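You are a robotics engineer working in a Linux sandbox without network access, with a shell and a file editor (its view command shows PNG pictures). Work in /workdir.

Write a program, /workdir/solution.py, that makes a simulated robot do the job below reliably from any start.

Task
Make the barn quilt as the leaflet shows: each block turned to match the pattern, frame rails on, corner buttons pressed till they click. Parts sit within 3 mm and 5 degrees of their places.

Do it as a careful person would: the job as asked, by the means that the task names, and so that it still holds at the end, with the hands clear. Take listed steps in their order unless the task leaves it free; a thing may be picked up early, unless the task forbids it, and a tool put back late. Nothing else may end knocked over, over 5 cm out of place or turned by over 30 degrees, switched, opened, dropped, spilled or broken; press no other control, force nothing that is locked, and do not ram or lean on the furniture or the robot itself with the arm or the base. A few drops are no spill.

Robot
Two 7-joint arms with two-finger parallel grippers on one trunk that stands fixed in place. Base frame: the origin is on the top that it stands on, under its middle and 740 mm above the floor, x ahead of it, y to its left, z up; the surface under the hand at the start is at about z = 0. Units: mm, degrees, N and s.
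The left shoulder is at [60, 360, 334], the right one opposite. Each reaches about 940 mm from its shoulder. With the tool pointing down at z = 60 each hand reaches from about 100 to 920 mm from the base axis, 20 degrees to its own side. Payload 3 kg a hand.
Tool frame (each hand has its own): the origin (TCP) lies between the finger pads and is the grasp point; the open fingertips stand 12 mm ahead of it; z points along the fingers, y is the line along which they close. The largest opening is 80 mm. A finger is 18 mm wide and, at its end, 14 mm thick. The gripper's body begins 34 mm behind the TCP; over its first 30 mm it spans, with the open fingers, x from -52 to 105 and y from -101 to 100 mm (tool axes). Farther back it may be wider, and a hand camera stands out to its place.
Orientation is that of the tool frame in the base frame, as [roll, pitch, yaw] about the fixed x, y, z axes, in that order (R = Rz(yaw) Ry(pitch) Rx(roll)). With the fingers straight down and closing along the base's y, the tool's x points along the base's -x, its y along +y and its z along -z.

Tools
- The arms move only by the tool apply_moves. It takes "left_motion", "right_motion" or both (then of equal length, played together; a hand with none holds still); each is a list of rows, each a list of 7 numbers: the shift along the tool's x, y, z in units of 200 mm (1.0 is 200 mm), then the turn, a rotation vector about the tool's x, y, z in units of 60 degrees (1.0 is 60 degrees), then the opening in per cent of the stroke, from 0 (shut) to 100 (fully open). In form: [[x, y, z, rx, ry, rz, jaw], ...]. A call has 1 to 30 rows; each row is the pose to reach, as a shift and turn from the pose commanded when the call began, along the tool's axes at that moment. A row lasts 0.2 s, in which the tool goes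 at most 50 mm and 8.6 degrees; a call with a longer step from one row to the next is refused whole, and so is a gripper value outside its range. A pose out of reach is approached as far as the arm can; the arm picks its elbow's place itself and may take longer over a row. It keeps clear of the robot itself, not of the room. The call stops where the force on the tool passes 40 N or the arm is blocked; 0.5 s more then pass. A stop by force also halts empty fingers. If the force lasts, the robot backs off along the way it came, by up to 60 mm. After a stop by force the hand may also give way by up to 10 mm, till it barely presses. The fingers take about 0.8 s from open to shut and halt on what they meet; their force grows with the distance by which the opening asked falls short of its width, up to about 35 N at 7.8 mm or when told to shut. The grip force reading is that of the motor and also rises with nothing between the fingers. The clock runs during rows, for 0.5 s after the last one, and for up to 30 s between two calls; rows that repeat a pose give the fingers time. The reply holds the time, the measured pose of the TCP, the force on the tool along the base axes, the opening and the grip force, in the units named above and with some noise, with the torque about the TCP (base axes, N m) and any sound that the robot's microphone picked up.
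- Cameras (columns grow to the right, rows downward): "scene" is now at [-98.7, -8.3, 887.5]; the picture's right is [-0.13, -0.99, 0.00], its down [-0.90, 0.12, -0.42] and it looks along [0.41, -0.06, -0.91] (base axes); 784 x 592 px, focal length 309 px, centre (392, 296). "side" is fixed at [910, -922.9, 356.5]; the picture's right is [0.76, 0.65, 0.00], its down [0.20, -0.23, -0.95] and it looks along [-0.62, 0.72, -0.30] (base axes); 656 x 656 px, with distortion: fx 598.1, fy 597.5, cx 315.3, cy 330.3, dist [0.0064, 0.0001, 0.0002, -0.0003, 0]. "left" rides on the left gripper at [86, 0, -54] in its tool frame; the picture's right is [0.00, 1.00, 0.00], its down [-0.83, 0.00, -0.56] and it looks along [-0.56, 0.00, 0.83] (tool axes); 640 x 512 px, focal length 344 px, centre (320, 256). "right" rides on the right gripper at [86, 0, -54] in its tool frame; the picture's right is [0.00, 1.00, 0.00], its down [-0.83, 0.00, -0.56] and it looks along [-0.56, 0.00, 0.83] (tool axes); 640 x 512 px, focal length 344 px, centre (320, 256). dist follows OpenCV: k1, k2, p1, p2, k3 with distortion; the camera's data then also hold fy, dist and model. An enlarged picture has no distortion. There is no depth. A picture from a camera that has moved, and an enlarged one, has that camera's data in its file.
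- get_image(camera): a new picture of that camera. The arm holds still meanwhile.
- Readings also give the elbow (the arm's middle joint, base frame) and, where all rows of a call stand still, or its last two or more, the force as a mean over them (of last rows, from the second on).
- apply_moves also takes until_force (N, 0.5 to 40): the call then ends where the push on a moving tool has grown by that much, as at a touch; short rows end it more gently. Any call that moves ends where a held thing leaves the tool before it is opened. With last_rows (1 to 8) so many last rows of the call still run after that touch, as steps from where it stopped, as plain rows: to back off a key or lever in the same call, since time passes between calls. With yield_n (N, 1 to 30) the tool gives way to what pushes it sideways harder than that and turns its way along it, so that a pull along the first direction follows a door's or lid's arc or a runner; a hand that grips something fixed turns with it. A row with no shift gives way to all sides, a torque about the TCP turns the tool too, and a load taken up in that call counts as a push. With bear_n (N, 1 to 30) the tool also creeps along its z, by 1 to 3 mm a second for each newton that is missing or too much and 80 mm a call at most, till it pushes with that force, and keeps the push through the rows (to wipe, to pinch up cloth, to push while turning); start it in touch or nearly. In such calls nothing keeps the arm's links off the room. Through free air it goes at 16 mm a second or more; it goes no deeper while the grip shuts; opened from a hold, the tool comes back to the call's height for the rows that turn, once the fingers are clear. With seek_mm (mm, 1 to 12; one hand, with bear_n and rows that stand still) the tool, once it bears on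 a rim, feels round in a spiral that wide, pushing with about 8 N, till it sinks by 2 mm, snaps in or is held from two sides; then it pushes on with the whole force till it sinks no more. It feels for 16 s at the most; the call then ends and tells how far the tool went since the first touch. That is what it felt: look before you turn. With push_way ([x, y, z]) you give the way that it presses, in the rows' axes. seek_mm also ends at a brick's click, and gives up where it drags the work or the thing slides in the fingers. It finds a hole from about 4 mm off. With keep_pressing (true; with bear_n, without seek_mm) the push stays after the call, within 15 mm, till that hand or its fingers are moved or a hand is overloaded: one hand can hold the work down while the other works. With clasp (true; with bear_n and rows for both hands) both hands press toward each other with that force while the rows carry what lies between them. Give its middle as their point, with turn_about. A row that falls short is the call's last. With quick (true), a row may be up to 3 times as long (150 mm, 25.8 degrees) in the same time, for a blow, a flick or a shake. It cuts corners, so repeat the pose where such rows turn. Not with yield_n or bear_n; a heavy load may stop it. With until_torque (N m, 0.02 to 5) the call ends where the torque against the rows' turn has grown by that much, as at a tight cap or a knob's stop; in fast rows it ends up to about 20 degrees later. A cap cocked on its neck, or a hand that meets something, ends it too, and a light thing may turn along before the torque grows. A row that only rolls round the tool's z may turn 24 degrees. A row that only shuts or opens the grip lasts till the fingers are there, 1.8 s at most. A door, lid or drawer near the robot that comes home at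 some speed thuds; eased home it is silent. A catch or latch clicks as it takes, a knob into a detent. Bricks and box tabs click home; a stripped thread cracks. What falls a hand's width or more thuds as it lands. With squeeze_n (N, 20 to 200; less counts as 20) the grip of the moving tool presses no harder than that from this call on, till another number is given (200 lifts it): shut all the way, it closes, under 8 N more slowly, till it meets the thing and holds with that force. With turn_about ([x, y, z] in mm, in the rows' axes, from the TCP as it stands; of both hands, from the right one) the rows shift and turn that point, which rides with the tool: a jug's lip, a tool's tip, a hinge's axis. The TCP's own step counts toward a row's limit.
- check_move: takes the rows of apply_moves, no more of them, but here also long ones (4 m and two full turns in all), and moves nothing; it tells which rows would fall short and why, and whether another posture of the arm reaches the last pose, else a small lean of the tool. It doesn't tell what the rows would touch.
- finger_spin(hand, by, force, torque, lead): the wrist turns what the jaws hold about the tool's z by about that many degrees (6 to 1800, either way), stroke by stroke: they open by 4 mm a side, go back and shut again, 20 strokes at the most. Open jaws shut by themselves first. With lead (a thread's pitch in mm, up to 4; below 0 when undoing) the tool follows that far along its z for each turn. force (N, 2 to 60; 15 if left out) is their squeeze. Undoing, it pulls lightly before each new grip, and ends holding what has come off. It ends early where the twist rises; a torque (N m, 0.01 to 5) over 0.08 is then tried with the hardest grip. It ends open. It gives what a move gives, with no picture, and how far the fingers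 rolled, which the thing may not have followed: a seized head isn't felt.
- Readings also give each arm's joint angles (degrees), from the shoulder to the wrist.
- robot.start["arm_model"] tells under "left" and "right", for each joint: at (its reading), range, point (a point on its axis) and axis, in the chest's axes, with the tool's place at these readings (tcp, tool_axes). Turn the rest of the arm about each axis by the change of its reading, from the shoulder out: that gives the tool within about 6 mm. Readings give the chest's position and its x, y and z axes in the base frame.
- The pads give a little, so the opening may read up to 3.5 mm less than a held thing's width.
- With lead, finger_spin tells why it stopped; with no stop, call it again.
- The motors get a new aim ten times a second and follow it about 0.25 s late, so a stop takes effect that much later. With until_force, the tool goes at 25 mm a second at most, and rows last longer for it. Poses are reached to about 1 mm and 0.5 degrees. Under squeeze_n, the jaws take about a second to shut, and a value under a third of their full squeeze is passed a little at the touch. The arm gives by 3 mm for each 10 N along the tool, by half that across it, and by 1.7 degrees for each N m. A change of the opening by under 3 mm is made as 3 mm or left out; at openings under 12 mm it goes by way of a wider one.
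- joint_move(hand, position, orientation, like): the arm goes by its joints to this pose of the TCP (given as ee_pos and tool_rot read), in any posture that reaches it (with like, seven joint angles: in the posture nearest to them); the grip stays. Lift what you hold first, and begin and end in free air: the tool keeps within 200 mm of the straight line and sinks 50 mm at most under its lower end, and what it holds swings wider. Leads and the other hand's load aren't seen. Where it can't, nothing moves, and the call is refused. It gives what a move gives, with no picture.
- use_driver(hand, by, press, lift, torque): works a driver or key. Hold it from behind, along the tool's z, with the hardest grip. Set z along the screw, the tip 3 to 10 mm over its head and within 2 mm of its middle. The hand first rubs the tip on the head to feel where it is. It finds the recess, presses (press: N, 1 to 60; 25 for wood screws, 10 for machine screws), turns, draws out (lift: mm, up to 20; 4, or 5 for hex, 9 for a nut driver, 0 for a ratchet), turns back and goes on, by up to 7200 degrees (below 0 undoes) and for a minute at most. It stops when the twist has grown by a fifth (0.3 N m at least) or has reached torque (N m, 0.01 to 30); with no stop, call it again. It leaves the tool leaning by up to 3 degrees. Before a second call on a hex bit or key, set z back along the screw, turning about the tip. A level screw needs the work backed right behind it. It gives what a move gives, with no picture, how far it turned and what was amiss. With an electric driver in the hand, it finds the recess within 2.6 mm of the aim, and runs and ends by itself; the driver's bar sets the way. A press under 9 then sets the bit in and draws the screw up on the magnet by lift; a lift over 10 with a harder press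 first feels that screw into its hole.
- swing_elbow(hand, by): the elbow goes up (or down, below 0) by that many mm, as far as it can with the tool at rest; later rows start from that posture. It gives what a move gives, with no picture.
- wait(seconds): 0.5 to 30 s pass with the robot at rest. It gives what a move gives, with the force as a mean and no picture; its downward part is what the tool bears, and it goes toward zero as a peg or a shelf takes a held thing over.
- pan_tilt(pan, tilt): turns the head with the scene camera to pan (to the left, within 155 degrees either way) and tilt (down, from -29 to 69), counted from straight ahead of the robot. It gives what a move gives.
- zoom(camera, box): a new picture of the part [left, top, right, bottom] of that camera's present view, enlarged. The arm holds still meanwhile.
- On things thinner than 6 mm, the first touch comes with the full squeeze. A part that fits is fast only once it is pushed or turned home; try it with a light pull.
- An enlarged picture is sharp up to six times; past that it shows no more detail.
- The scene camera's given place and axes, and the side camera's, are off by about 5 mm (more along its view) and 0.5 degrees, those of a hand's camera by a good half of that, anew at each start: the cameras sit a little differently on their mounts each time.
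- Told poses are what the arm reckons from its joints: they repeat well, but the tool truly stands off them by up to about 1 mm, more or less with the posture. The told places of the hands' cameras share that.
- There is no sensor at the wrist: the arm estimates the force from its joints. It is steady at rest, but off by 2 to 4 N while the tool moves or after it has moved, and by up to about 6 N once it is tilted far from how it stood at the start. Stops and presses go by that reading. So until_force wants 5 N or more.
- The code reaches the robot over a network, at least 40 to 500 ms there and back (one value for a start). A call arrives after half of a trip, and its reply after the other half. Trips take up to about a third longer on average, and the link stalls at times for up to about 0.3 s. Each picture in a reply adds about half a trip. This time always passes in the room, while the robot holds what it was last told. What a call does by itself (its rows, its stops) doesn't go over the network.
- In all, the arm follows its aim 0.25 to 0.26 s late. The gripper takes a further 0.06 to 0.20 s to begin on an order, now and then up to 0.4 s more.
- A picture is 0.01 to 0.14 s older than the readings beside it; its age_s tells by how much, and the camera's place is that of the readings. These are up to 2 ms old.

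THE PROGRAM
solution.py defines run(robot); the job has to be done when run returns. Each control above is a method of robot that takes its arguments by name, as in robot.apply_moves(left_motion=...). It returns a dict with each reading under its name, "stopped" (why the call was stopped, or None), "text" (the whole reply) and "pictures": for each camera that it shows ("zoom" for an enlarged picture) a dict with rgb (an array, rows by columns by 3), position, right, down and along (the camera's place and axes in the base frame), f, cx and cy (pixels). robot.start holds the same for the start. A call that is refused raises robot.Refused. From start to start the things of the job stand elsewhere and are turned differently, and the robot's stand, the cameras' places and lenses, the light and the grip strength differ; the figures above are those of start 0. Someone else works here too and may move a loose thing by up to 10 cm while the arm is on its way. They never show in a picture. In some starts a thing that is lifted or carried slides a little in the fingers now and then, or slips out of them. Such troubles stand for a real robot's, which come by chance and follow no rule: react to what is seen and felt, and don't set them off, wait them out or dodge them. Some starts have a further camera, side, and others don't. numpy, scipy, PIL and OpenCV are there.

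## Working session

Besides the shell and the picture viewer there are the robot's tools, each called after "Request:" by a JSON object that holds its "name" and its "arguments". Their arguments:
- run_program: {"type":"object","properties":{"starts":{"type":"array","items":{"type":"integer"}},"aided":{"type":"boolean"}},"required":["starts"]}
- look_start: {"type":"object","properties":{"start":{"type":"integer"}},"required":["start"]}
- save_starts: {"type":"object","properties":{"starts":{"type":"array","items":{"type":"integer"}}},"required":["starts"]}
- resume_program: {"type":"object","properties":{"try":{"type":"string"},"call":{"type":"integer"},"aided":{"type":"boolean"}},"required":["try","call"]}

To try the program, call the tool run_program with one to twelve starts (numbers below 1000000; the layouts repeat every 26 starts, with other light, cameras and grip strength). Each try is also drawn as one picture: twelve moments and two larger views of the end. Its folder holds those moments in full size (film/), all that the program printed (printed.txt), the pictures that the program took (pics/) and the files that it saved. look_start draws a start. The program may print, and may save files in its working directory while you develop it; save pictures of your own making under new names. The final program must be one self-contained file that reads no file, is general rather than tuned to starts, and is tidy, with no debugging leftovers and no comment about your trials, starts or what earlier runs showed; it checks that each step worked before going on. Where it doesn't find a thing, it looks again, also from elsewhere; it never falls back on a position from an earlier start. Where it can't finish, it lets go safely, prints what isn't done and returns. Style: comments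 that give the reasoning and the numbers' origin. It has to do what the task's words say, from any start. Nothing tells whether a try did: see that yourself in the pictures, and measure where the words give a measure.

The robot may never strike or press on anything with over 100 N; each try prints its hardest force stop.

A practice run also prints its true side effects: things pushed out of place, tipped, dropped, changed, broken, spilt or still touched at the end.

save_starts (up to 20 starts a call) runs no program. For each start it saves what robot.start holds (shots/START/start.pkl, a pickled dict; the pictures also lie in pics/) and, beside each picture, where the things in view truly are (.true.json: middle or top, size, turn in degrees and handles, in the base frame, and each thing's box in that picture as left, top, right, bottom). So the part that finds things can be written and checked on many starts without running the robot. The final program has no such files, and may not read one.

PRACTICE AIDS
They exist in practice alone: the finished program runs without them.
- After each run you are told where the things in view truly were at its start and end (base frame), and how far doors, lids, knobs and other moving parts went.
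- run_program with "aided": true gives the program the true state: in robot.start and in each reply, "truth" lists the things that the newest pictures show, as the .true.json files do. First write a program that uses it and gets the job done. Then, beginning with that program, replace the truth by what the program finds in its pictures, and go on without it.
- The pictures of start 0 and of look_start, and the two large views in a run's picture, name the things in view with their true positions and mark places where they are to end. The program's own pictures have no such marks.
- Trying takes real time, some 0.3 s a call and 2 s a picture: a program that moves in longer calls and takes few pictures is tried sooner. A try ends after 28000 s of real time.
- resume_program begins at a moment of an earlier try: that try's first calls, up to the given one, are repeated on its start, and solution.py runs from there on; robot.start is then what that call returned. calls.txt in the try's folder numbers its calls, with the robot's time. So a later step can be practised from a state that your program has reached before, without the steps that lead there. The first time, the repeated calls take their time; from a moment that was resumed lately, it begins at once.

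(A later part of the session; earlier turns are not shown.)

```bash
cd /workdir; cat src/f_plan.py
```

```text
# ------------------------------------------------------------------------------------ motion

HOVER = 30.0          # this far above a grasp the fingertips clear even an upright button
FREE_AIR = 55.0       # moves by the joints keep the whole hand above this height
MOVING, WRIST = BALL_LINK >= 2, BALL_LINK >= 6
SHOULDER, LIMB = (BALL_LINK >= 1) & (BALL_LINK <= 3), (BALL_LINK >= 3) & (BALL_LINK <= 7)
ROOT, FOREARM = BALL_LINK <= 2, (BALL_LINK == 5) & (BALL_CENTRE[:, 2] > -120)
BASE_CENTRES = np.vstack([BALL_CENTRE[BALL_LINK == 0] + [*at, 0] for at in SHOULDERS.values()])
BASE_RADII = np.tile(BALL_RADIUS[BALL_LINK == 0], 2)
# The robot keeps a hand's body 12 mm off the bases, but lets its camera 14 mm nearer than the ball.
KEPT_OFF = (BALL_RADIUS - 14 * (np.arange(len(BALL_RADIUS)) == CAMERA_BALL))[WRIST]
AJAR = 30.0           # the opening of an empty hand on its way
EMPTY_HAND = hand_points(AJAR)
EMPTY_FINGERS = np.r_[lattice((-12, 12), (-32, -11, 11, 32), (FINGERTIP + 4, -8)), lattice((-12, 12), (-45, 45), [-30])]      # ajar or shut
JOINT_EFFORT = np.array([1, 1, 1, 1, 0.6, 0.6, 0.3])


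def effort(q, other):
    """How far apart postures are, in degrees; the joints of the wrist move less of the arm."""
    return np.linalg.norm((q - other) * JOINT_EFFORT, axis=-1)


class Ground:
    """The heights of what lies on the table, on a 1 mm grid; each thing is grown by 2 mm."""
    CORNER, SIZE = np.array([-800, -1200]), np.array([2100, 2400])

    def __init__(self, solids):
        self.heights, self.top = np.zeros(self.SIZE, np.uint8), 0
        for points in sorted(solids, key=lambda points: points[:, 2].max()):
            self.top = int(round(points[:, 2].max()))
            self.draw(points, self.top)

    def draw(self, points, height):
        hull = cv2.convexHull(self.cells(points)[:, ::-1].copy())
        cv2.fillConvexPoly(self.heights, hull, height)
        cv2.polylines(self.heights, [hull], True, height, 3)

    def without(self, points):
        ground = copy.deepcopy(self)
        ground.draw(points, 0)
        return ground

    def cells(self, points):
        return np.clip(np.rint(points[..., :2] - self.CORNER), 0, self.SIZE - 1).astype(np.int32)

    def over(self, points):
        i, j = np.moveaxis(self.cells(points), -1, 0)
        return points[..., 2] - self.heights[i, j]

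    def headroom(self, T, points):
        """How far the lowest of the points stays above the ground, at each of the poses T."""
        return self.over(apply(T, points)).min(-1)


class Motion:
    """Where one arm can go while the other stands in a given posture.  A load is a set of points
    in the tool frame: the fingers and what they hold.  Plans keep all margins; an arm that is
    under way stands a little off its plan, and is lent some of them."""

    def __init__(self, hand, room, other_posture, refused, under_way=False):
        self.hand, self.room, self.refused = hand, room, refused
        self.lent_mm, self.lent_degrees = (4.0, 2.0) if under_way else (0.0, 0.0)
        frames = link_frames(OTHER[hand], other_posture)
        self.other = np.r_[ball_centres(OTHER[hand], frames), [frames[8, :3, 3]]], np.r_[BALL_RADIUS, 50]

    def load_gaps(self, tool, load):
        points = apply(tool, load)
        return np.min([self.room.clearance(points), ball_gaps(points, BASE_CENTRES, BASE_RADII) - 3, off_bases(points, 5)], 0)

    def gaps(self, q, load):
        """What is left of each margin in postures q; the margins cover the model's errors."""
        frames = link_frames(self.hand, q)
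        balls, tool = ball_centres(self.hand, frames), frames[..., 8, :, :]
        moving, wrist = balls[..., MOVING, :], balls[..., WRIST, :]
        gaps = [np.minimum(self.room.clearance(moving), ball_gaps(moving, *self.other) - 18) - BALL_RADIUS[MOVING],
                ball_gaps(wrist, balls[..., SHOULDER, :], BALL_RADIUS[SHOULDER]) - BALL_RADIUS[WRIST] - 12,
                # The robot won't fold its forearm to within about 22 mm of the shoulder.
                ball_gaps(balls[..., FOREARM, :], balls[..., ROOT, :], BALL_RADIUS[ROOT]) - BALL_RADIUS[FOREARM] - 28,
                balls[..., LIMB, 2] - BALL_RADIUS[LIMB] - 45,
                off_bases(wrist, 12) - KEPT_OFF,
                self.load_gaps(tool, load)]
        gaps += [pose_distance(tool, T)[..., None] - 20 for T in self.refused]
        return np.concatenate(gaps, -1)

    def awkwardness(self, q, load):
        """Grows to 3 at a margin or a joint's stop, and with a twisted forearm: there the robot's
        control parts from this model.  It is infinite past a margin."""
        clearance, slack = self.gaps(q, load).min(-1), np.minimum(q - LOWEST, HIGHEST - q).min(-1)
        cost = np.maximum(15 - clearance, 0) / 5 + np.maximum(6 - slack, 0) / 2 + np.maximum(np.abs(q[..., 4]) - 75, 0) / 15
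        return np.where(clearance > 0, cost, np.inf)

    def settle(self, guesses, goals, load):
        """The postures that guesses lead to at goal poses, and their awkwardness."""
        q, arrived = reach(self.hand, guesses, goals, 25)
        return q, np.where(arrived, self.awkwardness(q, load), np.inf)

    def solve(self, goals, load):
        """The same without guesses; the elbow is swung aside only where that helps much."""
        postures, costs = np.zeros((len(goals), 7)), np.full(len(goals), np.inf)
        for swing in (0, 45, -45):
            todo = np.flatnonzero(costs > 3)
            if len(todo):
                q, cost = self.settle(first_guess(self.hand, goals[todo], swing), goals[todo], load)
                better = cost + abs(swing) / 30 < costs[todo]
                postures[todo[better]], costs[todo[better]] = q[better], cost[better] + abs(swing) / 30
        return postures, costs

    def descend(self, guesses, ends, load):
        """Settle at the height of a carry over each end pose, then down at it."""
        above, high_cost = self.settle(guesses, shift(z=30) @ ends, load)
        q, cost = self.settle(above, ends, load)
        return q, np.maximum(cost, high_cost)

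    def follow(self, q, paths, load):
        """The first of these paths of poses that the arm can follow from posture q, and its
        posture at the end; or None.  Where it starts inside a margin, it may go no deeper."""
        least = np.minimum(self.gaps(q, load) - 2, -self.lent_mm)
        lowest, highest = np.minimum(LOWEST - self.lent_degrees, q), np.maximum(HIGHEST + self.lent_degrees, q)
        length = max(map(len, paths))
        poses = np.array([path + path[-1:] * (length - len(path)) for path in paths])
        alive, postures = np.arange(len(paths)), np.tile(q, (len(paths), 1))
        for k in range(length):
            moved, arrived = reach(self.hand, postures, poses[alive, k], 6, lowest, highest)
            good = arrived & (np.abs(moved - postures).max(1) < 25) & (self.gaps(moved, load) > least).all(1)
            alive, postures = alive[good], moved[good]
            if not len(alive):
                return None
        return paths[alive[0]], postures[0]

    def polar(self, T):
        x, y = np.moveaxis(T[..., :2, 3] - SHOULDERS[self.hand], -1, 0)
        return np.hypot(x, y), np.degrees(np.arctan2(y, x))

    def way_out(self, q, T, load, ground, lift=HOVER):
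        """From a pose near the table straight up by lift, then into free air; gives what follow
        gives.  Where the way up is barred, it slants off.  Close to the shoulder, where the elbow
        can't fold any further, it first goes aside on the level."""
        outward, hover = turn(2, self.polar(T)[1])[:3, :3], shift(z=lift) @ T
        slanting = [[end] for end in ((0, 0, 70), (50, 0, 50), (100, 0, 35), (-70, 0, 35), (0, 70, 35), (0, -70, 35))]
        level = [[side, side + [0, 0, 35]] for radius in (110, 200) for side in circle(radius, 0, sides=12)]
        for options in (slanting, level):
            ways = [[shift(*outward @ offset) @ hover for offset in offsets] for offsets in options]
            ways = [way for way in ways if ground.headroom(np.array(along(hover, way, 15)), np.r_[load, HAND_UNDERSIDE]).min() > 3]
            found = ways and self.follow(q, [along(T, [hover] + way) for way in ways], load)
            if found:
                return found
        return None

    def swung(self, q, A, B):
        """Postures q at poses A, turned by the first and last joints to face poses B.  The last
        joint's range is under a full turn, which decides the way round."""
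        q, sweep = q.copy(), self.polar(B)[1] - self.polar(A)[1]
        q[..., 0] += sweep
        q[..., 6] = wrap(q[..., 6] + sweep - heading(B) + heading(A))
        return q

    def arc(self, A, toward, spin):
        """From pose A round the arm's axis to above another pose; the wrist turns by spin."""
        (r0, a0), (r1, a1) = self.polar(A), self.polar(toward)
        count = int(max(np.hypot(r1 - r0, np.radians(a1 - a0) * max(r0, r1)) / 38, abs(a1 - a0 + spin) / 7.5)) + 1
        share = np.arange(1, count + 1) / count
        poses = turn(2, share * (a1 - a0 + spin)) @ pose((0, 0, A[2, 3]), A[:3, :3])
        azimuth = turn(2, a0 + share * (a1 - a0))
        poses[:, :2, 3] = SHOULDERS[self.hand] + (r0 + share * (r1 - r0))[:, None] * azimuth[:, :2, 0]
        return list(poses)

    def carry(self, q, A, B, end, load):
        """From A on the level to B and down to end.  If the direct arc is barred, the wrist
        is turned at some point in the open, or the arm sweeps round at another radius with the
        wrist turned before or after.  Gives what follow gives."""
        spin = q[6] - self.swung(q, A, B)[6]
        middle = (A[:3, 3] + B[:3, 3]) / 2
        vias = [shift(*middle + offset) for offset in lattice(*[(0, 130, -130, 260, -260)] * 2, [0])]
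        vias = sorted((V for V in vias if 260 < self.polar(V)[0] < 680), key=lambda V: gap(A, V) + gap(V, B))
        detours = [[(via, 0), (via, spin), (B, 0)] for via in vias[:10]]
        for radius, first in itertools.product((430, 360, 300, 250), (0, spin)):
            out, back = (flat(*SHOULDERS[self.hand], self.polar(T)[1]) @ shift(radius) for T in (A, B))
            detours.append([(out, first), (back, 0), (B, spin - first)])
        for routes in ([[(B, spin)]], detours):
            ways = [[A] for _ in routes]
            for way, legs in zip(ways, routes):
                for toward, leg_spin in legs:
                    way += self.arc(way[-1], toward, leg_spin)
                way += along(way[-1], [B, end])
            found = self.follow(q, ways, load)
            if found:
                return found
        return None

    def in_free_air(self, q):
        """The gaps of postures for a move by the joints with an empty hand.  With the wrist near
        or behind the first axis, the robot may choose another posture than the one asked for."""
        frames = link_frames(self.hand, q)
        lowest = apply(frames[..., 8, :, :], EMPTY_HAND)[..., 2].min(-1)
        more = [lowest - FREE_AIR, self.polar(frames[..., 5, :, :])[0] - 150, 5 * (q[..., 1] + 50)]
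        return np.concatenate([self.gaps(q, EMPTY_FINGERS), np.stack(more, -1)], -1)

    def passable(self, A, B, least):
        """Which of the straight moves of the joints from postures A to B keep the least gaps.
        A posture's gaps take about 70 kB to work out, so the moves are tried in batches."""
        clear = np.ones(len(A), bool)
        for stride in (20, 3):      # degrees; the coarse pass sorts out most at little cost
            todo = np.flatnonzero(clear)
            for batch in (todo[first:first + 2 * stride] for first in range(0, len(todo), 2 * stride)):
                start, step = A[batch, None], (B - A)[batch, None]
                shares = np.linspace(0, 1, 3 + int((np.abs(step) * JOINT_EFFORT).max() / stride))
                clear[batch] = (self.in_free_air(start + shares[:, None] * step) > least).all((1, 2))
        return clear

    def stops_between(self, start, goal):
        """Free postures that mix the joints of two others; most have the arm pulled in or up."""
        stops = start + RANDOM.uniform(-0.1, 1.1, (600, 7)) * (goal - start)
        stops[:, :2] += RANDOM.normal((0, -10), (25, 12), (600, 2))
        stops[150:, [1, 3]] = RANDOM.uniform((-45, -165), (25, -45), (450, 2))
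        stops[150:, [2, 4]] *= RANDOM.uniform(0, 1, (450, 1))
        stops[150:, 5] = np.maximum(stops[150:, 1] - stops[150:, 3], 50)
        stops = np.clip(stops, LOWEST, HIGHEST)
        return RANDOM.permutation(stops[self.in_free_air(stops).min(1) > 12])[:200]

    def route(self, start, goal):
        """Postures that lead from start to goal by straight moves of the joints, or None.
        Trees of such moves grow from both ends over a set of stops until they share one."""
        least = np.minimum(self.in_free_air(np.array([start, goal])).min(0) - 2, 0)
        if self.passable(start[None], goal[None], least)[0]:
            return [goal]
        nodes = np.r_[[start, goal], self.stops_between(start, goal)]
        untried = [effort(nodes[:, None], nodes) for _ in range(2)]
        trees = [{0: [0]}, {1: [1]}]      # each stop of a tree with the way to it
        for _ in range(8):
            for tree, efforts in zip(trees, untried):
                inner, outer = np.array(list(tree)), np.setdiff1d(range(len(nodes)), list(tree))
                nearest = inner[efforts[np.ix_(outer, inner)].argmin(1)]
                efforts[outer, nearest] = np.inf
                clear = self.passable(nodes[nearest], nodes[outer], least)
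                tree.update({k: tree[j] + [k] for j, k in zip(nearest[clear], outer[clear])})
            ways = [nodes[trees[0][k] + trees[1][k][-2::-1]] for k in trees[0].keys() & trees[1].keys()]
            if ways:
                return list(min(ways, key=lambda way: (effort(way[:-1], way[1:]) + 40).sum())[1:])
        return None

    def viewpoints(self, target, distance, tilts=(10, 30)):
        """Postures that show a point a little above the middle of the picture, where the fingers
        don't cover it, with the yaw and cost of each; the least awkward and the first tilt come first."""
        poses = np.array([tool_pose((0, 0, 0), yaw, tilt) for tilt in tilts for yaw in range(0, 360, 20)])
        poses[:, :3, 3] = target - apply(poses @ CAMERA, distance * np.array([[0, -0.1, 1]]))[:, 0]
        postures, costs = self.solve(poses, EMPTY_FINGERS)
        costs += np.arange(len(poses)) // 18 / 2
        costs[apply(poses, EMPTY_HAND)[..., 2].min(1) < FREE_AIR + 15] = np.inf
        return [(postures[k], heading(poses[k]), costs[k]) for k in np.argsort(costs, kind="stable") if costs[k] < np.inf]


# ------------------------------------------------------------------------------------ grasps

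def grasp_pose(x, y, tip_height, yaw, tilt):
    """The tool over a point with the lowest corner of its fingers at a given height."""
    drop = FINGERTIP * np.cos(np.radians(tilt)) + FINGER_HALF * abs(np.sin(np.radians(tilt)))
    return tool_pose((x, y, tip_height + drop), yaw, tilt)


def part_grasps(part, aside):
    """Tool poses in a part's frame, each with a cost that grows with its oddness.

    On the board a finger ends up over a neighbour, so the depth of the grip is how far the part
    must drop when let go.  With 11.5 mm it is already between its neighbours, and it can still
    slide some way in the fingers.  A lying button is gripped below its widest line.
    To set a part aside, odder grasps will do."""
    frame, half = part.stance()
    square = abs(half[0] - half[1]) < 1
    disc = square and part.kind.round
    depth = 19.0 if part.toppled() else 14.0 if disc else 11.5
    offsets = [0] if disc else [0, 0.43, -0.43] + [0.22, -0.22] * (part.kind is RAIL) + [0.72, -0.72] * aside
    tilts = {0: 0, 15: 1, -12: 2, 30: 3, **({42: 5, 52: 7, 58: 9, -26: 7} if aside else {})}
    for yaw, offset, tilt, shallow in itertools.product(range(0, 360, 30 if disc else 90 if square else 180), offsets, tilts, (0, 4.5)):
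        x, y, _ = turn(2, yaw)[:3, 0] * offset * half[0]
        grasp = grasp_pose(x, y, 2 * half[2] - depth + shallow, yaw, tilt)
        if not (np.abs(apply(grasp, HAND_UNDERSIDE) - [0, 0, half[2]]) < half + 4).all(1).any():
            yield frame @ grasp, tilts[tilt] + np.hypot(x, y) / 6 + 1.2 * shallow


def grips(part, aside):
    """The widths by which to grip a part, each with its grasps.  A block whose faces the fingers
    can't get at is set aside by two opposite corners."""
    half, grasps = part.stance()[1], list(part_grasps(part, aside))
    yield 2 * half[1], grasps
    if aside and part.kind in (CENTRE, STRIPED, TRIANGLE) and not part.toppled():
        yield 2 * np.hypot(*half[:2]) - 1, [(turn(2, 45) @ grasp, cost) for grasp, cost in grasps if gap(grasp, shift()) < 1]


def stud_grasps():
    """The board is slid by a stud, best by the middle one; the fingertips stay 2 mm above it."""
    for x, y, yaw, tilt in itertools.product(*[(0, PITCH, -PITCH)] * 2, range(0, 360, 90), (0, 15, 30)):
        yield grasp_pose(x, y, BOARD_TOP + 2, yaw, tilt), tilt / 15 + np.hypot(x, y) / 20


def release_lift(ground, tools, width):
    """How far above these poses the hand must stop so that it can open 2 mm above the ground."""
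    return np.maximum(2 - np.minimum(*(ground.headroom(tools, hand_points(width + k)) for k in (0, 10))), 0)


class Plan:
    """How one hand takes a thing of some width and where it brings it.  grasp is the tool in the
    thing's frame.  The hand comes down from the posture entry by its way out in reverse, and way
    holds the poses with the thing."""

    def __init__(self, hand, thing, width, grasp, opening, way_out, way, goal, place=None):
        self.hand, self.thing, self.width, self.grasp, self.opening = hand, thing, width, grasp, opening
        self.approach, self.entry = way_out[0][-2::-1], way_out[1]
        self.way, self.goal, self.place = way, goal, place
        self.abandoned = False      # once set, one try has been made to bring the thing elsewhere


def finger_room(motion, ground, tools, opening):
    """What the open hand has to spare at each of these poses."""
    return np.minimum(ground.headroom(tools, hand_points(opening)) - 0.5, motion.load_gaps(tools, finger_points(opening)).min(-1))


def picks(motion, ground, T, width, grasps, plays=(20, 12, 7)):
    """Those grasps of a thing at T that have room and reach: (cost, grasp, opening, posture).
    The fingers are opened by the widest play that fits."""
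    poses, costs = (np.array(column) for column in zip(*grasps))
    openings = np.minimum(width + np.array(plays), STROKE)
    fits = np.array([finger_room(motion, ground, T @ poses, opening) > 0 for opening in openings])
    keep, narrow = np.flatnonzero(fits.any(0)), fits.argmax(0)
    postures, awkward = motion.solve(T @ poses[keep], finger_points(openings[-1])[::2])
    return [(costs[k] + extra + 2 * narrow[k], poses[k], openings[narrow[k]], q)
            for k, q, extra in zip(keep, postures, awkward) if extra < np.inf]


def drawing_out(motion, ground, q, part, width, grasp):
    """A part that lies under the brim of a base would catch on it when lifted, so it is first
    drawn out on the level.  Gives what follow gives; the path is empty if there is no need."""
    start, skin = part.T @ grasp, apply(part.T, part.kind.skin)
    if off_bases(skin, 4).min() > 0:
        return [], q
    sides = [side for radius in (15, 25, 35, 50) for side in circle(radius, 1.5, sides=12) if off_bases(skin + side, 8).min() > 0]
    ground, moved = ground.without(part.corners()), np.r_[hand_points(width), apply(inverse(start), skin)]
    ways = [between(start, shift(*side) @ start, 10) for side in sides]
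    ways = [way for way in ways if ground.headroom(np.array(way), moved).min() > -3]
    return motion.follow(q, ways, finger_points(width)[::2]) if ways else None


def carry_way(motion, ground, q, part, width, grasp, goal):
    """The way of a part to its release over goal, and the last posture; or None.  It is carried
    just above the tallest thing on the table, so that a slip is a short fall; held off its middle,
    it may droop and is carried higher."""
    out = drawing_out(motion, ground, q, part, width, grasp)
    if out is None:
        return None
    start, end, corners = ([part.T @ grasp] + out[0])[-1], goal @ grasp, apply(inverse(grasp), part.kind.corners)
    height = max(ground.top, QUILT_TOP) + 18 + gap(part.T @ grasp, part.T @ shift(z=part.kind.height / 2)) / 2
    A, B = (shift(z=height - apply(T, corners)[:, 2].min()) @ T for T in (start, end))
    lift = shift(z=release_lift(ground, end, width))
    load = np.r_[finger_points(width + 10)[::2], apply(inverse(grasp), part.kind.foot)]
    up = motion.follow(out[1], [between(start, A)], load) or motion.way_out(out[1], start, load, ground)
    onward = up and motion.carry(up[1], up[0][-1], lift @ B if part.toppled() else B, lift @ end, load)
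    return onward and (out[0] + up[0] + onward[0][1:], onward[1])


def plan_transfer(motion, ground, parts, grip, goals, aside, posture, worst):
    """The simplest way to bring one of these like parts to one of the goals, which are
    (pose, cost, place), for an arm that now stands in a given posture; or None.  At the goal
    the arm's awkwardness may not pass worst."""
    width, grasps = grip
    fingers, tool, takes = finger_points(width + 10)[::2], tool_at(motion.hand, posture), []
    for part in parts:
        for cost, grasp, opening, q in picks(motion, ground, part.T, width, grasps):
            there = gap(part.T @ grasp, tool) < 110 and angle_between(part.T @ grasp, tool) < 6      # no reason to leave
            takes.append((cost + effort(q, posture) / 100 - 1.5 * there, grasp, q, part, opening))
    if not takes:
        return None
    take_costs, take_grasps, take_postures = (np.array(column) for column in list(zip(*takes))[:3])
    goal_poses, goal_costs = (np.array(column) for column in list(zip(*goals))[:2])
    ends = goal_poses[None] @ take_grasps[:, None]
    lifts = np.array([release_lift(ground, row, width) for row in ends])
    ends[..., 2, 3] += lifts
    costs = take_costs[:, None] + goal_costs + lifts / (1.5 if aside else 6)
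    costs[lifts > (60 if parts[0].toppled() else 0.5 if aside else 14.5)] = np.inf

    @functools.cache
    def way_out(take):
        _, grasp, q, part, opening = takes[take]
        return motion.way_out(q, part.T @ grasp, finger_points(opening)[::2], ground)

    order, tries = np.argsort(costs, axis=None)[:min(6000, np.isfinite(costs).sum())], 0
    for first in range(0, len(order), 400):
        i, j = np.unravel_index(order[first:first + 400], costs.shape)
        guesses = motion.swung(take_postures[i], tool_at(motion.hand, take_postures[i]), ends[i, j])
        postures, awkward = motion.descend(np.clip(guesses, LOWEST, HIGHEST), ends[i, j], fingers)
        total = np.where(awkward <= worst, costs[i, j] + awkward + effort(postures, take_postures[i]) / 100, np.inf)
        for k in itertools.islice((k for k in np.argsort(total) if total[k] < np.inf and way_out(i[k])), 12):
            (_, grasp, q, part, opening), (goal, _, place) = takes[i[k]], goals[j[k]]
            way = carry_way(motion, ground, q, part, width, grasp, goal)
            if way and motion.awkwardness(way[1], fingers) <= worst and motion.way_out(way[1], way[0][-1], fingers, ground):
                return Plan(motion.hand, part, width, grasp, opening, way_out(i[k]), way[0], goal, place)
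            tries += 1
        if tries > 60:
            break
    return None


def serves(motion, T, places):
    """Whether the arm has an easy grasp for each of these places of a board at T."""
    for kind in reversed(STEPS):      # the outer places are the first to be out of reach
        wanted = [place.on_board for place in places if place.kind is kind]
        easy = np.array([grasp for grasp, cost in part_grasps(Part(kind, T), False) if cost < 3.1])
        if wanted:
            ends = (shift(z=10) @ T @ np.array(wanted)[:, None] @ easy).reshape(-1, 4, 4)
            _, costs = motion.descend(first_guess(motion.hand, ends, 0), ends, finger_points(2 * kind.half[1] + 10)[::2])
            if (costs.reshape(len(wanted), -1).min(1) > 2).any():
                return False
    return True


def plan_slide(motion, ground, board, goal):
    """How to slide the bare board to a goal by one of its studs; or None.  The studs stand 24 mm
    apart, which leaves a finger 5 mm on each side."""
    takes = picks(motion, ground, board.T, 2 * STUD_HALF, stud_grasps(), plays=(10,))
    for _, grasp, opening, q in sorted(takes, key=lambda take: take[0])[:15]:
        load = finger_points(opening)[::2]
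        way_out = motion.way_out(q, board.T @ grasp, load, ground)
        way = way_out and motion.follow(q, [[T @ grasp for T in between(board.T, goal, 15, 4)]], load)
        if way and motion.way_out(way[1], way[0][-1], load, ground):
            return Plan(motion.hand, board, 2 * STUD_HALF, grasp, opening, way_out, way[0], goal)
    return None
```

View /workdir/runs/021_start108/film.png

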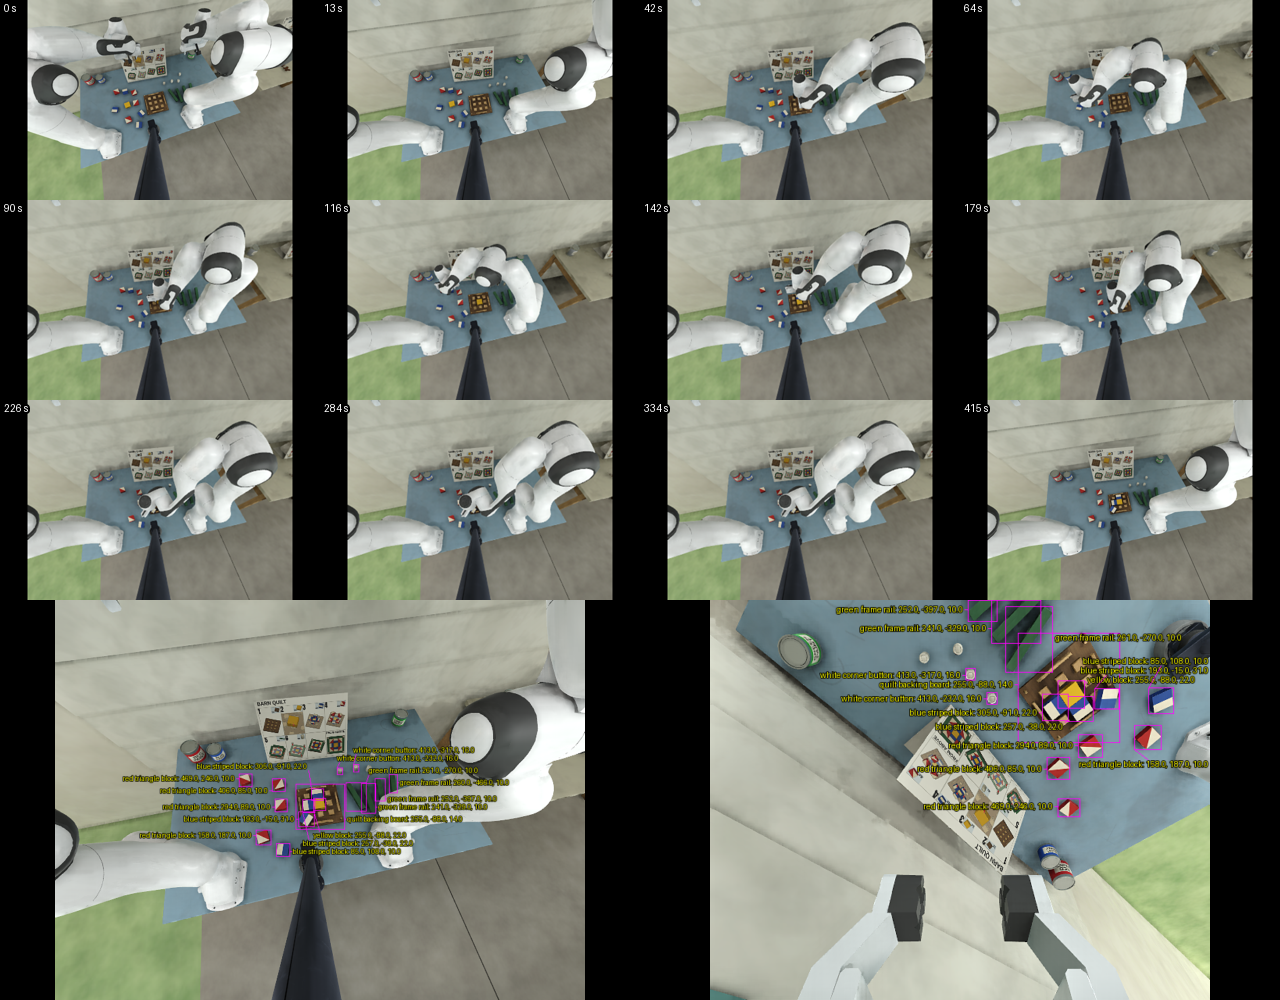

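```bash
cd /workdir; cat dev/z_debug.py; cat src/b_kit.py | sed -n 90,205p; ls runs/017_start62 | head -20; cat dev/real.py
```

```text
# ---- development only: record every call
import pickle as _pickle, traceback as _tb, time as _time
class _Rec:
    def __init__(s, robot):
        s._r = robot; s.Refused = robot.Refused; s.start = robot.start; s.log = [('start', {}, s._strip(robot.start))]
    def _strip(s, r):
        r = dict(r); r['pictures'] = {k: {a: b for a, b in dict(p).items() if a != 'rgb'} for k, p in (r.get('pictures') or {}).items()}; return r
    def __getattr__(s, name):
        def f(**kw):
            try: r = getattr(s._r, name)(**kw)
            except s.Refused as e:
                s.log.append((name, kw, str(e))); print('REFUSED', name, str(e)[:200]); raise
            s.log.append((name, kw, s._strip(r))); return r
        return f
_say = Scout.say
def _dump(job, text):
    _say(job, text)
    if isinstance(text, Setback) and job.map:
        rig = job.rig; robot, rig.robot = rig.robot, None; reading, rig.reading = rig.reading, robot._strip(rig.reading)
        open(f'snap{len(robot.log) - 1}.pkl', 'wb').write(_pickle.dumps(_plain(job)))
        rig.robot, rig.reading = robot, reading
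def _plain(o):
    if isinstance(o, Kind): return ('KIND', o.name)
    if isinstance(o, (Scout, Rig, Map, Room, Board, Place, Part, Plan, Camera)): return ('OBJ', type(o).__name__, id(o), {k: _plain(v) for k, v in o.__dict__.items()})
    if isinstance(o, dict): return {k: _plain(v) for k, v in o.items()}
    if isinstance(o, list): return [_plain(v) for v in o]
    return o
Scout.say = _dump
_run = run
def run(robot):
    np.set_printoptions(suppress=True, precision=1, linewidth=200, legacy='1.25')
    rec = _Rec(robot); t0 = _time.time(); out = open('log.txt', 'w')
    import builtins
    def _print(*a):
        builtins.print(f'[{len(rec.log) - 1}]', *a, file=out, flush=True)
    globals()['print'] = _print
    try: _run(rec)
    except Exception: _tb.print_exc(file=out); builtins.print(_tb.format_exc()[-400:])
    finally:
        _pickle.dump(rec.log, open('calls.pkl', 'wb')); builtins.print('real', round(_time.time() - t0), 'cpu', round(_time.process_time())); out.close()
# The places on the board.  The leaflet's view from above has the blue halves and the red
# corners toward the yellow block, so every white patch (+x, +y of its part) points outward.
PLACES = {CENTRE: [shift(0, 0, BOARD_TOP)],
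          STRIPED: list(QUARTERS @ shift(PITCH, 0, BOARD_TOP)),
          TRIANGLE: list(QUARTERS @ shift(PITCH, PITCH, BOARD_TOP)),
          RAIL: list(QUARTERS @ shift(0, FRAME, BOARD_TOP)),
          BUTTON: list(QUARTERS @ shift(FRAME, FRAME, BOARD_TOP))}


def chamfered(half_x, half_y):
    return np.r_[box_corners(half_x, half_y, STUD_TOP - 2), box_corners(half_x - 2, half_y - 2, STUD_TOP)]


# What stands on the bare board at each kind of place: its pale head, in the frame of the part.
PEGS = {CENTRE: chamfered(STUD_HALF, STUD_HALF), STRIPED: chamfered(STUD_HALF, STUD_HALF),
        TRIANGLE: chamfered(STUD_HALF, STUD_HALF), RAIL: chamfered(50, 4),
        BUTTON: np.r_[circle(3.5, QUILT_TOP - 1, sides=10), circle(2.6, QUILT_TOP, sides=10)]}
PEGS = {kind: corners - [0, 0, BOARD_TOP] for kind, corners in PEGS.items()}
SLAB = box_corners(BOARD_HALF, BOARD_HALF, 0, BOARD_TOP)
BOARD_FACE = lattice(*[np.linspace(-94, 94, 9)] * 2, [BOARD_TOP])
BOARD_RIM = BOARD_FACE[np.abs(BOARD_FACE).max(1) == 94]


class Part:
    """A loose part; blur is the size in mm of a pixel of the picture that it was measured in."""

    def __init__(self, kind, T, blur=0.0):
        self.kind, self.T, self.blur = kind, T, blur

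    def corners(self):
        return apply(self.T, self.kind.corners)

    def meets(self, other):
        return gap(self.T, other.T) < 150 and overlap(self.corners(), other.corners()) > 120

    def astray(self):
        """Whether it lies any other way than flat on the table with its top up."""
        return apply(self.T, self.kind.foot)[:, 2].max() > 5

    def toppled(self):
        return lean_of(self.T) > 45

    def upper_side(self):
        """The direction in its own frame, as a yaw, of the side that a toppled part turns up."""
        side = np.degrees(np.arctan2(self.T[2, 1], self.T[2, 0]))
        return side if self.kind.round else side - wrap(side, 90)

    def stance(self):
        """A frame on the face that is underneath, with z up and y across the part where the
        fingers can span it, and the part's half sizes in that frame."""
        tip = turn(1, 90 * round(lean_of(self.T) / 90))
        side = turn(2, self.upper_side() if 45 < lean_of(self.T) < 135 else 0)
        half = np.r_[self.kind.half, self.kind.height / 2] @ np.abs(tip if self.kind.round else side @ tip)[:3, :3]
        if half[1] > STROKE / 2:
            tip, half = tip @ turn(2, 90), half[[1, 0, 2]]
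        return shift(z=self.kind.height / 2) @ side @ tip @ shift(z=-half[2]), half

    def rests(self):
        """Attitudes, standing on z = 0, in which to set it down, each with a cost.  The hand can
        turn it by a quarter at the most; let go 12 degrees past its balance, it falls the rest."""
        if not self.toppled():
            return [(np.eye(4), 0)]
        upside_down = lean_of(self.T) > 135
        to_edge = self.kind.half[1] if upside_down else self.kind.height / 2
        spare = 90 - 12 - np.degrees(np.arctan2(to_edge, self.stance()[1][2]))
        attitudes = [(turn(1, -short - 90 * upside_down) @ turn(2, -side), short / 6) for short in (0, spare / 2, spare)
                     for side in ((90, -90) if upside_down else (self.upper_side(),))]
        return [(shift(z=-apply(T, self.kind.corners)[:, 2].min()) @ T, cost) for T, cost in attitudes]


class Place:
    def __init__(self, kind, on_board):
        self.kind, self.on_board, self.filled = kind, on_board, False
        self.pressed_again = False


class Board:
    def __init__(self, T):
        self.T = T
        self.places = [Place(kind, T) for kind in STEPS for T in PLACES[kind]]

    def open_places(self, kind=None):
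        return [p for p in self.places if not p.filled and kind in (None, p.kind)]

    def place_under(self, part):
        """The open place that a part has dropped into, fully or in part; or None.  Its corners
        may be 5 mm off over the table, since its neighbours hide much of its outline."""
        for place in self.open_places(part.kind):
            seat = part.kind.nearest_turn(self.T @ place.on_board, part.T)
            if np.abs(apply(seat, part.kind.corners) - part.corners())[:, :2].max() < 5 and part.T[2, 3] < STUD_TOP:
                return place
        return None

    def seated(self):
        return [Part(place.kind, self.T @ place.on_board) for place in self.places if place.filled]

    def solids(self):
        """The convex pieces of the board as it is now, in its own frame."""
        return [SLAB] + [apply(p.on_board, p.kind.corners if p.filled else PEGS[p.kind]) for p in self.places]

    def pieces(self, view):
        """Convex pieces with their colours, in the order in which to paint them for a view.
        The upright sides of the pegs are too dark against the board to give an edge."""
        eye, sides, tops = apply(inverse(self.T), view.T[None, :3, 3])[0], [], []
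        for place in sorted(self.places, key=lambda place: -gap(place.on_board, shift(*eye))):
            kind, T = place.kind, place.on_board
            if not place.filled:
                peg = [(apply(T, np.r_[PEGS[kind], PEGS[kind] * [1, 1, 0]]), UNSEEN), (apply(T, PEGS[kind]), PALE)]
                sides += peg
                tops += peg[1:] * kind.round
            else:
                sides.append((apply(T, kind.corners), kind.colour))
                top = kind.corners[kind.corners[:, 2] + BOARD_TOP > QUILT_TOP - 1] if not kind.round else np.r_[
                    kind.corners[kind.corners[:, 2] > 20], circle(kind.half[0], QUILT_TOP - BOARD_TOP)]
                tops += [(apply(T, top), kind.colour)] + [(apply(T, points), colour) for points, colour in kind.pieces[1:]]
        return [(SLAB, WOOD)] + sides + sorted(tops, key=lambda piece: piece[0][:, 2].max() > QUILT_TOP + 1)
calls.pkl
calls.txt
film.png
log.txt
printed.txt
solution.py
# rebuild views of a recorded real run
exec(open('/workdir/dev/load.py').read());exec(open('/workdir/dev/world.py').read());exec(open('/workdir/dev/diag.py').read())
import os
class Run:
    def __init__(s,name):
        s.dir=f'/workdir/runs/{name}';s.L=pickle.load(open(s.dir+'/calls.pkl','rb'));s.cams={n:Camera() for n in ('scene','left','right')}
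        files=sorted(glob.glob(s.dir+'/pics/*.json'));s.files={}
        meta=[(f,json.load(open(f))) for f in files if 'true' not in f];k=0
        for i,(n,kw,r) in enumerate(s.L):
            if n in('get_image','zoom'):
                c,p=list(r['pictures'].items())[0]
                for j in range(k,len(meta)):
                    f,m=meta[j]
                    if f.endswith('_'+c+'.json') and np.allclose(m['position'],p['position'],atol=.11) and np.allclose(m['along'],p['along'],atol=2e-3): s.files[i]=f[:-5]+'.png';k=j+1;break
    def pic(s,i):
        n,kw,r=s.L[i];c,p=list(r['pictures'].items())[0];return dict(p,rgb=cv2.imread(s.files[i])[:,:,::-1].copy())
    def reading(s,i):
        while not isinstance(s.L[i][2],dict) or 'right_joint angles' not in s.L[i][2] or s.L[i][0]=='check_move': i-=1
        return s.L[i][2]
    def tool(s,i,h='right'):
        r=s.reading(i);return pose(r[h+'_ee_pos'],Rotation.from_euler('xyz',r[h+'_tool_rot'],degrees=True).as_matrix())
    def view(s,i):
        name=s.L[i][1]['camera'];r=s.reading(i);v=View(s.pic(i),s.cams[name]);hide_robot(v,postures(r),name)
        if name!='scene': hide_fingers(v,r[name+'_width'])
        return v
    def truth(s,i): return s.L[i][2].get('truth')
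    def pics(s,a=0,b=10**6): return [i for i in s.files if a<=i<=b]
    def board_truth(s,i):
        t=[t for t in s.truth(i) or [] if t['name'][0]=='q'];return flat(*t[0]['centre'][:2],t[0]['yaw']) if t else []
    def calib(s,h='right'):
        I=[i for i in s.pics() if s.L[i][1]['camera']==h][:3];b=Board(s.board_truth(I[0]));calibrate(s.cams[h],[s.view(i) for i in I],b,(circle(130,0)+b.T[:3,3])[:,:2]);return b
    def grips(s,h='right'):
        """calls in which the fingers shut on something"""
        return [i for i,(n,kw,r) in enumerate(s.L) if n=='apply_moves' and isinstance(r,dict) and h+'_motion' in kw and kw[h+'_motion'][0][6]==0 and r[h+'_width']>15 and s.reading(i-1)[h+'_width']>r[h+'_width']+4]
    def board_at(s,i):
        """the board with its filled places, by the truth of the pictures up to call i"""
        T=next(T for k in range(i,-1,-1) if isinstance(s.L[k][2],dict) for T in [s.board_truth(k)] if len(T));b=Board(T)
        for k in range(max(i-400,0),i+1):
            for t in (isinstance(s.L[k][2],dict) and s.truth(k)) or []:
                if t['name'] in NAME and abs(t['foot_top_z'][0]-12)<1.5:
                    B=s.board_truth(k);B=B if len(B) else T
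                    for p in b.open_places(NAME[t['name']]):
                        if gap(B@p.on_board,shift(*t['centre']))<5: p.filled=True
        return b
def edges_pic(v,T,pieces,span=1.5):
    im=canvas(v);e=Edges(v,T,pieces,span);m=e.misfit(T)[0];sk=v.sketch(T,pieces).labels;im[cv2.morphologyEx(sk,cv2.MORPH_GRADIENT,np.ones((2,2)))>0]=(255,255,0)
    for p,d in zip(e.targets,m): cv2.circle(im,tuple(np.int32(p)),2,(0,255,0) if abs(d)<1.5 else (0,0,255),-1)
    return im
def fine_board(R,i):
    """board pose from the truth of the board and its seated parts in this reply"""
    tr=R.truth(i) or [];T=R.board_truth(i)
    if not len(T): return None
    b=R.board_at(i);A=[[0,0]];B=[T[:2,3]]
    for t in tr:
        for p in b.places:
            if NAME.get(t['name']) is p.kind and abs(t['foot_top_z'][0]-12)<1.5 and gap(T@p.on_board,shift(*t['centre']))<5: A.append(p.on_board[:2,3]);B.append(t['centre'][:2])
    A,B=np.array(A,float),np.array(B,float);a,c=A-A.mean(0),B-B.mean(0);y0=np.radians(yaw_of(T))
    y=np.arctan2((a[:,0]*c[:,1]-a[:,1]*c[:,0]).sum()+1e4*np.sin(y0),(a*c).sum()+1e4*np.cos(y0));U=turn(2,np.degrees(y));U[:2,3]=B.mean(0)-U[:2,:2]@A.mean(0);b.T=U;return b

def load_snap(name,call):
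    seen={}
    def mk(o):
        if isinstance(o,tuple) and len(o)==2 and isinstance(o[0],str) and o[0]=='KIND': return _kind(o[1])
        if isinstance(o,tuple) and len(o)==4 and isinstance(o[0],str) and o[0]=='OBJ':
            if o[2] not in seen: C=globals()[o[1]];seen[o[2]]=x=C.__new__(C);x.__dict__.update({k:mk(v) for k,v in o[3].items()})
            return seen[o[2]]
        if isinstance(o,dict): return {k:mk(v) for k,v in o.items()}
        if isinstance(o,list): return [mk(v) for v in o]
        return o
    return mk(pickle.load(open(f'/workdir/runs/{name}/snap{call}.pkl','rb')))
```

```bash
cd /workdir; awk '$2>398 && $2<470' runs/021_start113/calls.txt | tr '\n' ';' ; echo; echo; grep -v "s \(wait\|get_image\|apply_moves\|joint_move\|check_move\|zoom\|pan_tilt\)$" runs/021_start11[34]/calls.txt | head; awk '$2>488 && $2<550' runs/021_start114/calls.txt | tr '\n' ';'; cat dev/calls.py; sed -n 1,60p src/c_arm.py | grep -n "def hand_points" ; grep -n -A12 "def finger_points\|def hand_points" src/c_arm.py
```

```text
258 398.4 s apply_moves;259 399.6 s wait;260 399.7 s get_image;261 401.9 s joint_move;262 403.0 s wait;263 403.1 s get_image;264 405.4 s apply_moves;265 406.8 s apply_moves;266 407.9 s wait;267 408.0 s get_image;268 408.3 s check_move;269 410.6 s apply_moves;270 412.3 s apply_moves;271 415.7 s apply_moves;272 416.8 s wait;273 416.9 s get_image;274 418.5 s apply_moves;275 419.6 s wait;276 419.8 s get_image;277 420.7 s apply_moves;278 422.6 s apply_moves;279 423.6 s apply_moves;280 424.4 s apply_moves;281 425.9 s apply_moves;282 430.9 s apply_moves;283 431.6 s apply_moves;284 432.9 s apply_moves;285 437.4 s joint_move;286 438.6 s wait;287 438.7 s get_image;288 441.3 s joint_move;289 442.4 s wait;290 442.6 s get_image;291 448.4 s joint_move;292 449.5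 s wait;293 449.6 s get_image;294 453.1 s joint_move;295 454.0 s apply_moves;296 455.4 s apply_moves;297 457.6 s apply_moves;298 458.4 s apply_moves;299 461.2 s apply_moves;300 462.1 s apply_moves;301 463.3 s apply_moves;302 464.4 s wait;303 464.5 s get_image;304 466.8 s joint_move;305 467.9 s wait;306 468.0 s get_image;307 469.9 s apply_moves;

330 488.6 s apply_moves;331 489.9 s apply_moves;332 491.1 s wait;333 491.3 s get_image;334 493.9 s joint_move;335 496.0 s joint_move;336 497.2 s wait;337 497.4 s get_image;338 499.6 s joint_move;339 500.8 s wait;340 501.0 s get_image;341 503.6 s joint_move;342 504.9 s wait;343 505.0 s get_image;344 507.2 s apply_moves;345 508.7 s apply_moves;346 509.9 s wait;347 510.1 s get_image;348 510.7 s check_move;349 513.0 s apply_moves;350 514.3 s apply_moves;351 519.5 s apply_moves;352 524.6 s apply_moves;353 527.5 s apply_moves;354 528.7 s wait;355 528.9 s get_image;356 530.6 s apply_moves;357 531.8 s wait;358 532.0 s get_image;359 533.4 s apply_moves;360 535.5 s apply_moves;361 536.6 s apply_moves;362 537.5 s apply_moves;363 538.8 s apply_moves;364 543.5 s apply_moves;365 544.4 s apply_moves;366 545.7 s apply_moves;367 546.9 s wait;368 547.1 s get_image;import pickle,sys,numpy as np
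np.set_printoptions(suppress=True,precision=1,linewidth=200,legacy='1.25')
L=pickle.load(open(f'/workdir/runs/{sys.argv[1]}/calls.pkl','rb'))
for rng in sys.argv[2:]:
  a,b=(rng.split('-')*2)[:2]
  for k in range(int(a),min(int(b)+1,len(L))):
    n,kw,r=L[k]
    if isinstance(r,str): print(k,n,'REFUSED',r[:200]);continue
    h=kw.get('hand') or ('left' if 'left_motion' in kw else 'right')
    if n=='wait': continue
    if n in('get_image','zoom'):
        print(k,n,kw.get('camera'));continue
    if n=='check_move': print(k,n,r['text'][:300].replace('\n',' '));continue
    q=np.array(r[h+'_joint angles'])*([1,1,1,-1,1,-1,1] if h=='right' else [-1,1,-1,-1,-1,-1,-1])+[0,0,0,0,0,180,45 if h=='right' else -45]
    ex=[l for l in r['text'].split('\n') if not l.startswith(('left','right','chest','head','time_s'))]
    like=np.int32(np.array(kw['like'])*([1,1,1,-1,1,-1,1] if h=='right' else [-1,1,-1,-1,-1,-1,-1])+[0,0,0,0,0,180,45 if h=='right' else -45]) if 'like' in kw else len(kw.get(h+'_motion',[]))
    print(k,n[:5],h[0],like,r['time_s'],r[h+'_ee_pos'],np.int32(r[h+'_tool_rot']),np.int32(q),'w',r[h+'_width'],'F',r[h+'_contact_force'],' | '.join(ex)[:170])
55:def hand_points(opening):
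48:def finger_points(opening):
49-    """Points on both fingers; behind its pad a finger flares out by 16 mm."""
50-    pad = lattice((-FINGER_HALF, 0, FINGER_HALF), (0, FINGER_THICK / 2, FINGER_THICK), (FINGERTIP, 4, -6))
51-    one = np.r_[pad, lattice((-11, 11), (14, 30), [-30])] + [0, opening / 2, 0]
52-    return np.r_[one, one * [1, -1, 1]]
53-
54-
55:def hand_points(opening):
56-    """The fingers and, with 3 mm to spare, the underside of the gripper."""
57-    return np.r_[finger_points(opening), HAND_UNDERSIDE + [0, 0, 3]]
58-
59-
60-def tool_pose(position, yaw, tilt=0.0):
61-    """Fingers down with the camera opposite to yaw; a tilt above 0 lifts the camera."""
62-    return shift(*position) @ turn(2, yaw) @ FINGERS_DOWN @ turn(1, tilt)
63-
64-
65-def heading(T):
66-    """The yaw of a tool pose, from its closing line, which stays level in any tilt."""
67-    return np.degrees(np.arctan2(-T[..., 0, 1], T[..., 1, 1]))
```

```bash
cd /workdir; cat dev/troubles.py; cat dev/world.py | head -60; grep -n "class Fake" -A40 dev/fake.py | head -90
```

```text
class Trouble:
    """random slips, slides and moved things for the stand-in robot"""
    def __init__(t,seed): t.rng=np.random.default_rng(seed);t.n=0
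    def __call__(t,s,h):
        if s.held[h] and s.held[h][0] is not s.board and s.held[h][0].T[2,3]>30:
            u=t.rng.uniform()
            if u<.012 and t.n<3:
                t.n+=1;p=s.held[h][0];s.drop(h);s.w[h]=.2;return True
            if u<.03:
                p,G=s.held[h];s.held[h]=(p,shift(t.rng.uniform(-2,2),0,t.rng.uniform(0,2))@turn(1,t.rng.uniform(-3,3))@G)
        return False
# true layouts for the offline work
import sys;sys.path.insert(0,'/workdir/dev')
from lay import things
NAME={'yellow block':CENTRE,'blue striped block':STRIPED,'red triangle block':TRIANGLE,'green frame rail':RAIL,'white corner button':BUTTON}
ROOMS=pickle.load(open('/workdir/dev/rooms.pkl','rb'))
def room_of(i):
    r=Room.__new__(Room);r.__dict__.update(ROOMS[i]);r.clutter=np.zeros((0,3));return r
def layout(i,seed=0):
    th=things(i);rng=np.random.default_rng(seed+i)
    b=[t for t in th if t['name'][0]=='q'][0];board=Board(flat(*b['centre'][:2],b['yaw']))
    parts=[Part(NAME[t['name']],flat(*t['centre'][:2],t['yaw']+(90*rng.integers(4) if NAME[t['name']] is not RAIL else 0))) for t in th if t['name'] in NAME]
    room=room_of(i)
    while sum(p.kind is BUTTON for p in parts)<4:
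        bs=[p for p in parts if p.kind is BUTTON];c=bs[rng.integers(len(bs))].T[:2,3]+rng.uniform(-110,110,2);n=Part(BUTTON,flat(*c,0));big=apply(n.T,circle(35,0))
        if all(overlap(big,s)==0 for s in [p.corners() for p in parts]+[apply(board.T,SLAB)]) and room.clearance(np.array([[*c,20]]))[0]>40 and np.hypot(*(c-[60,-360]))>170: parts.append(n)
    return room,board,parts
def _kind(n): return [k for k in STEPS if k.name==n][0]
Kind.__reduce__=lambda s:(_kind,(s.name,))
4:class FakeRefused(Exception): pass
5-def _faces(P):
6-    h=ConvexHull(P);out={}
7-    for e,s in zip(h.equations,h.simplices): out.setdefault(tuple(np.round(e,3)),set()).update(s)
8-    return [(np.array(e[:3]),P[list(v)]) for e,v in out.items()]
9-_FC={}
10-def faces(P):
11-    k=P.tobytes()
12-    if k not in _FC:_FC[k]=_faces(P)
13-    return _FC[k]
14:class Fake:
15-    Refused=FakeRefused
16-    def __init__(s,i,seed=0,trouble=None):
17-        s.start=pickle.load(open(f'/workdir/shots/{i}/start.pkl','rb'));s.room,s.board,s.parts=layout(i,seed);s.rng=rng=np.random.default_rng(seed*100+i)
18-        s.q=postures(s.start);s.w={h:80. for h in s.q};s.held={h:None for h in s.q};s.t=0;s.head=s.start['pictures']['scene'];s.log=[];s.calls=0;s.pics=0;s.trouble=trouble;s.minclear=(99,None)
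19-        s.err={h:nudge(np.r_[rng.normal(0,1.7,3),rng.normal(0,.003,3)]) for h in s.q};s.err['scene']=nudge(np.r_[rng.normal(0,3,3),rng.normal(0,.004,3)])
20-        v=View(s.head,Camera());s.tab=np.median(v.rgb[v.labels==TABLE],0);s.hue=v.camera.table_hue;s.last=None
21-    def col(s,c,g): a,b=HUES[c,:2]+s.hue;return np.clip(np.array([np.exp(a),1,np.exp(b)])*(g+6)-6,0,255)
22-    def reading(s,stopped=None,text=''):
23-        s.calls+=1;r={'stopped':stopped,'text':text,'time_s':s.t}
24-        for h,q in s.q.items():
25-            T=tool_at(h,q);r.update({h+'_ee_pos':T[:3,3].round(1).tolist(),h+'_tool_rot':Rotation.from_matrix(T[:3,:3]).as_euler('xyz',degrees=True).round(1).tolist(),h+'_width':s.w[h],h+'_joint angles':((q-ZEROS[h])*SIGNS[h]).tolist(),h+'_contact_force':[0,0,0]})
26-        return r
27-    def solids(s,without=None): return [apply(s.board.T,P) for P in s.board.solids()]*(without is not s.board)+[p.corners() for p in s.parts if p is not without]
28-    def hit(s,h,T):
29-        """how deep the hand or its load is in the ground"""
30-        th=s.held[h] and s.held[h][0];P=apply(T,np.r_[finger_points(s.w[h]),HAND_UNDERSIDE]);deep=max(-P[:,2].min(),-off_bases(P[:62],-1).min())
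31-        if th is not None and th is not s.board:
32-            U=T@s.held[h][1];pl=s.place_of(th.kind,U,2.2)
33-            if U[2,3]<-.3 or pl and U[2,3]<11.7: return 1
34-            if not pl: P=np.r_[P,apply(U,th.kind._rim(0,-.5)),apply(U,th.kind.top*[1,1,0])]
35-        P=P[P[:,2]<46]
36-        for S in s.solids(th) if len(P) else []:
37-            lo,hi=S.min(0),S.max(0);Q=P[((P>lo)&(P<hi)).all(1)]
38-            for x in Q:
39-                if cv2.pointPolygonTest(footprint(S),(float(x[0]),float(x[1])),True)>.3: deep=max(deep,hi[2]-x[2])
40-        return deep
41-    def place_of(s,kind,U,tol):
42-        for pl in s.board.open_places(kind):
43-            G=kind.nearest_turn(s.board.T@pl.on_board,U)
44-            if np.abs((apply(G,kind.corners)-apply(U,kind.corners))[:,:2]).max()<tol: return pl
45-    def watch(s,h):
46-        m=Motion(h,s.room,s.q[OTHER[h]],[]);c=m.gaps(s.q[h],finger_points(s.w[h])).min()
47-        if c<s.minclear[0] and s.t>8: s.minclear=(round(float(c),1),round(s.t),why(m,s.q[h],finger_points(s.w[h])),[f.name for f in traceback.extract_stack()[-6:-1]],np.int32(s.q[h]).tolist(),np.int32(s.q[OTHER[h]]).tolist())
48-    def setq(s,h,q):
49-        s.q[h]=q
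50-        if s.held[h]:
51-            th,G=s.held[h];th.T=tool_at(h,q)@G
52-            if th is not s.board:
53-                P=apply(th.T,th.kind.skin);P=P[P[:,2]>25]
54-                if len(P) and off_bases(P,-1).min()<0 and 'HOOK' not in s.log: s.log.append('HOOK');print('HOOK',th.kind.name,th.T[:3,3],yaw_of(th.T),off_bases(P,0).min())
```

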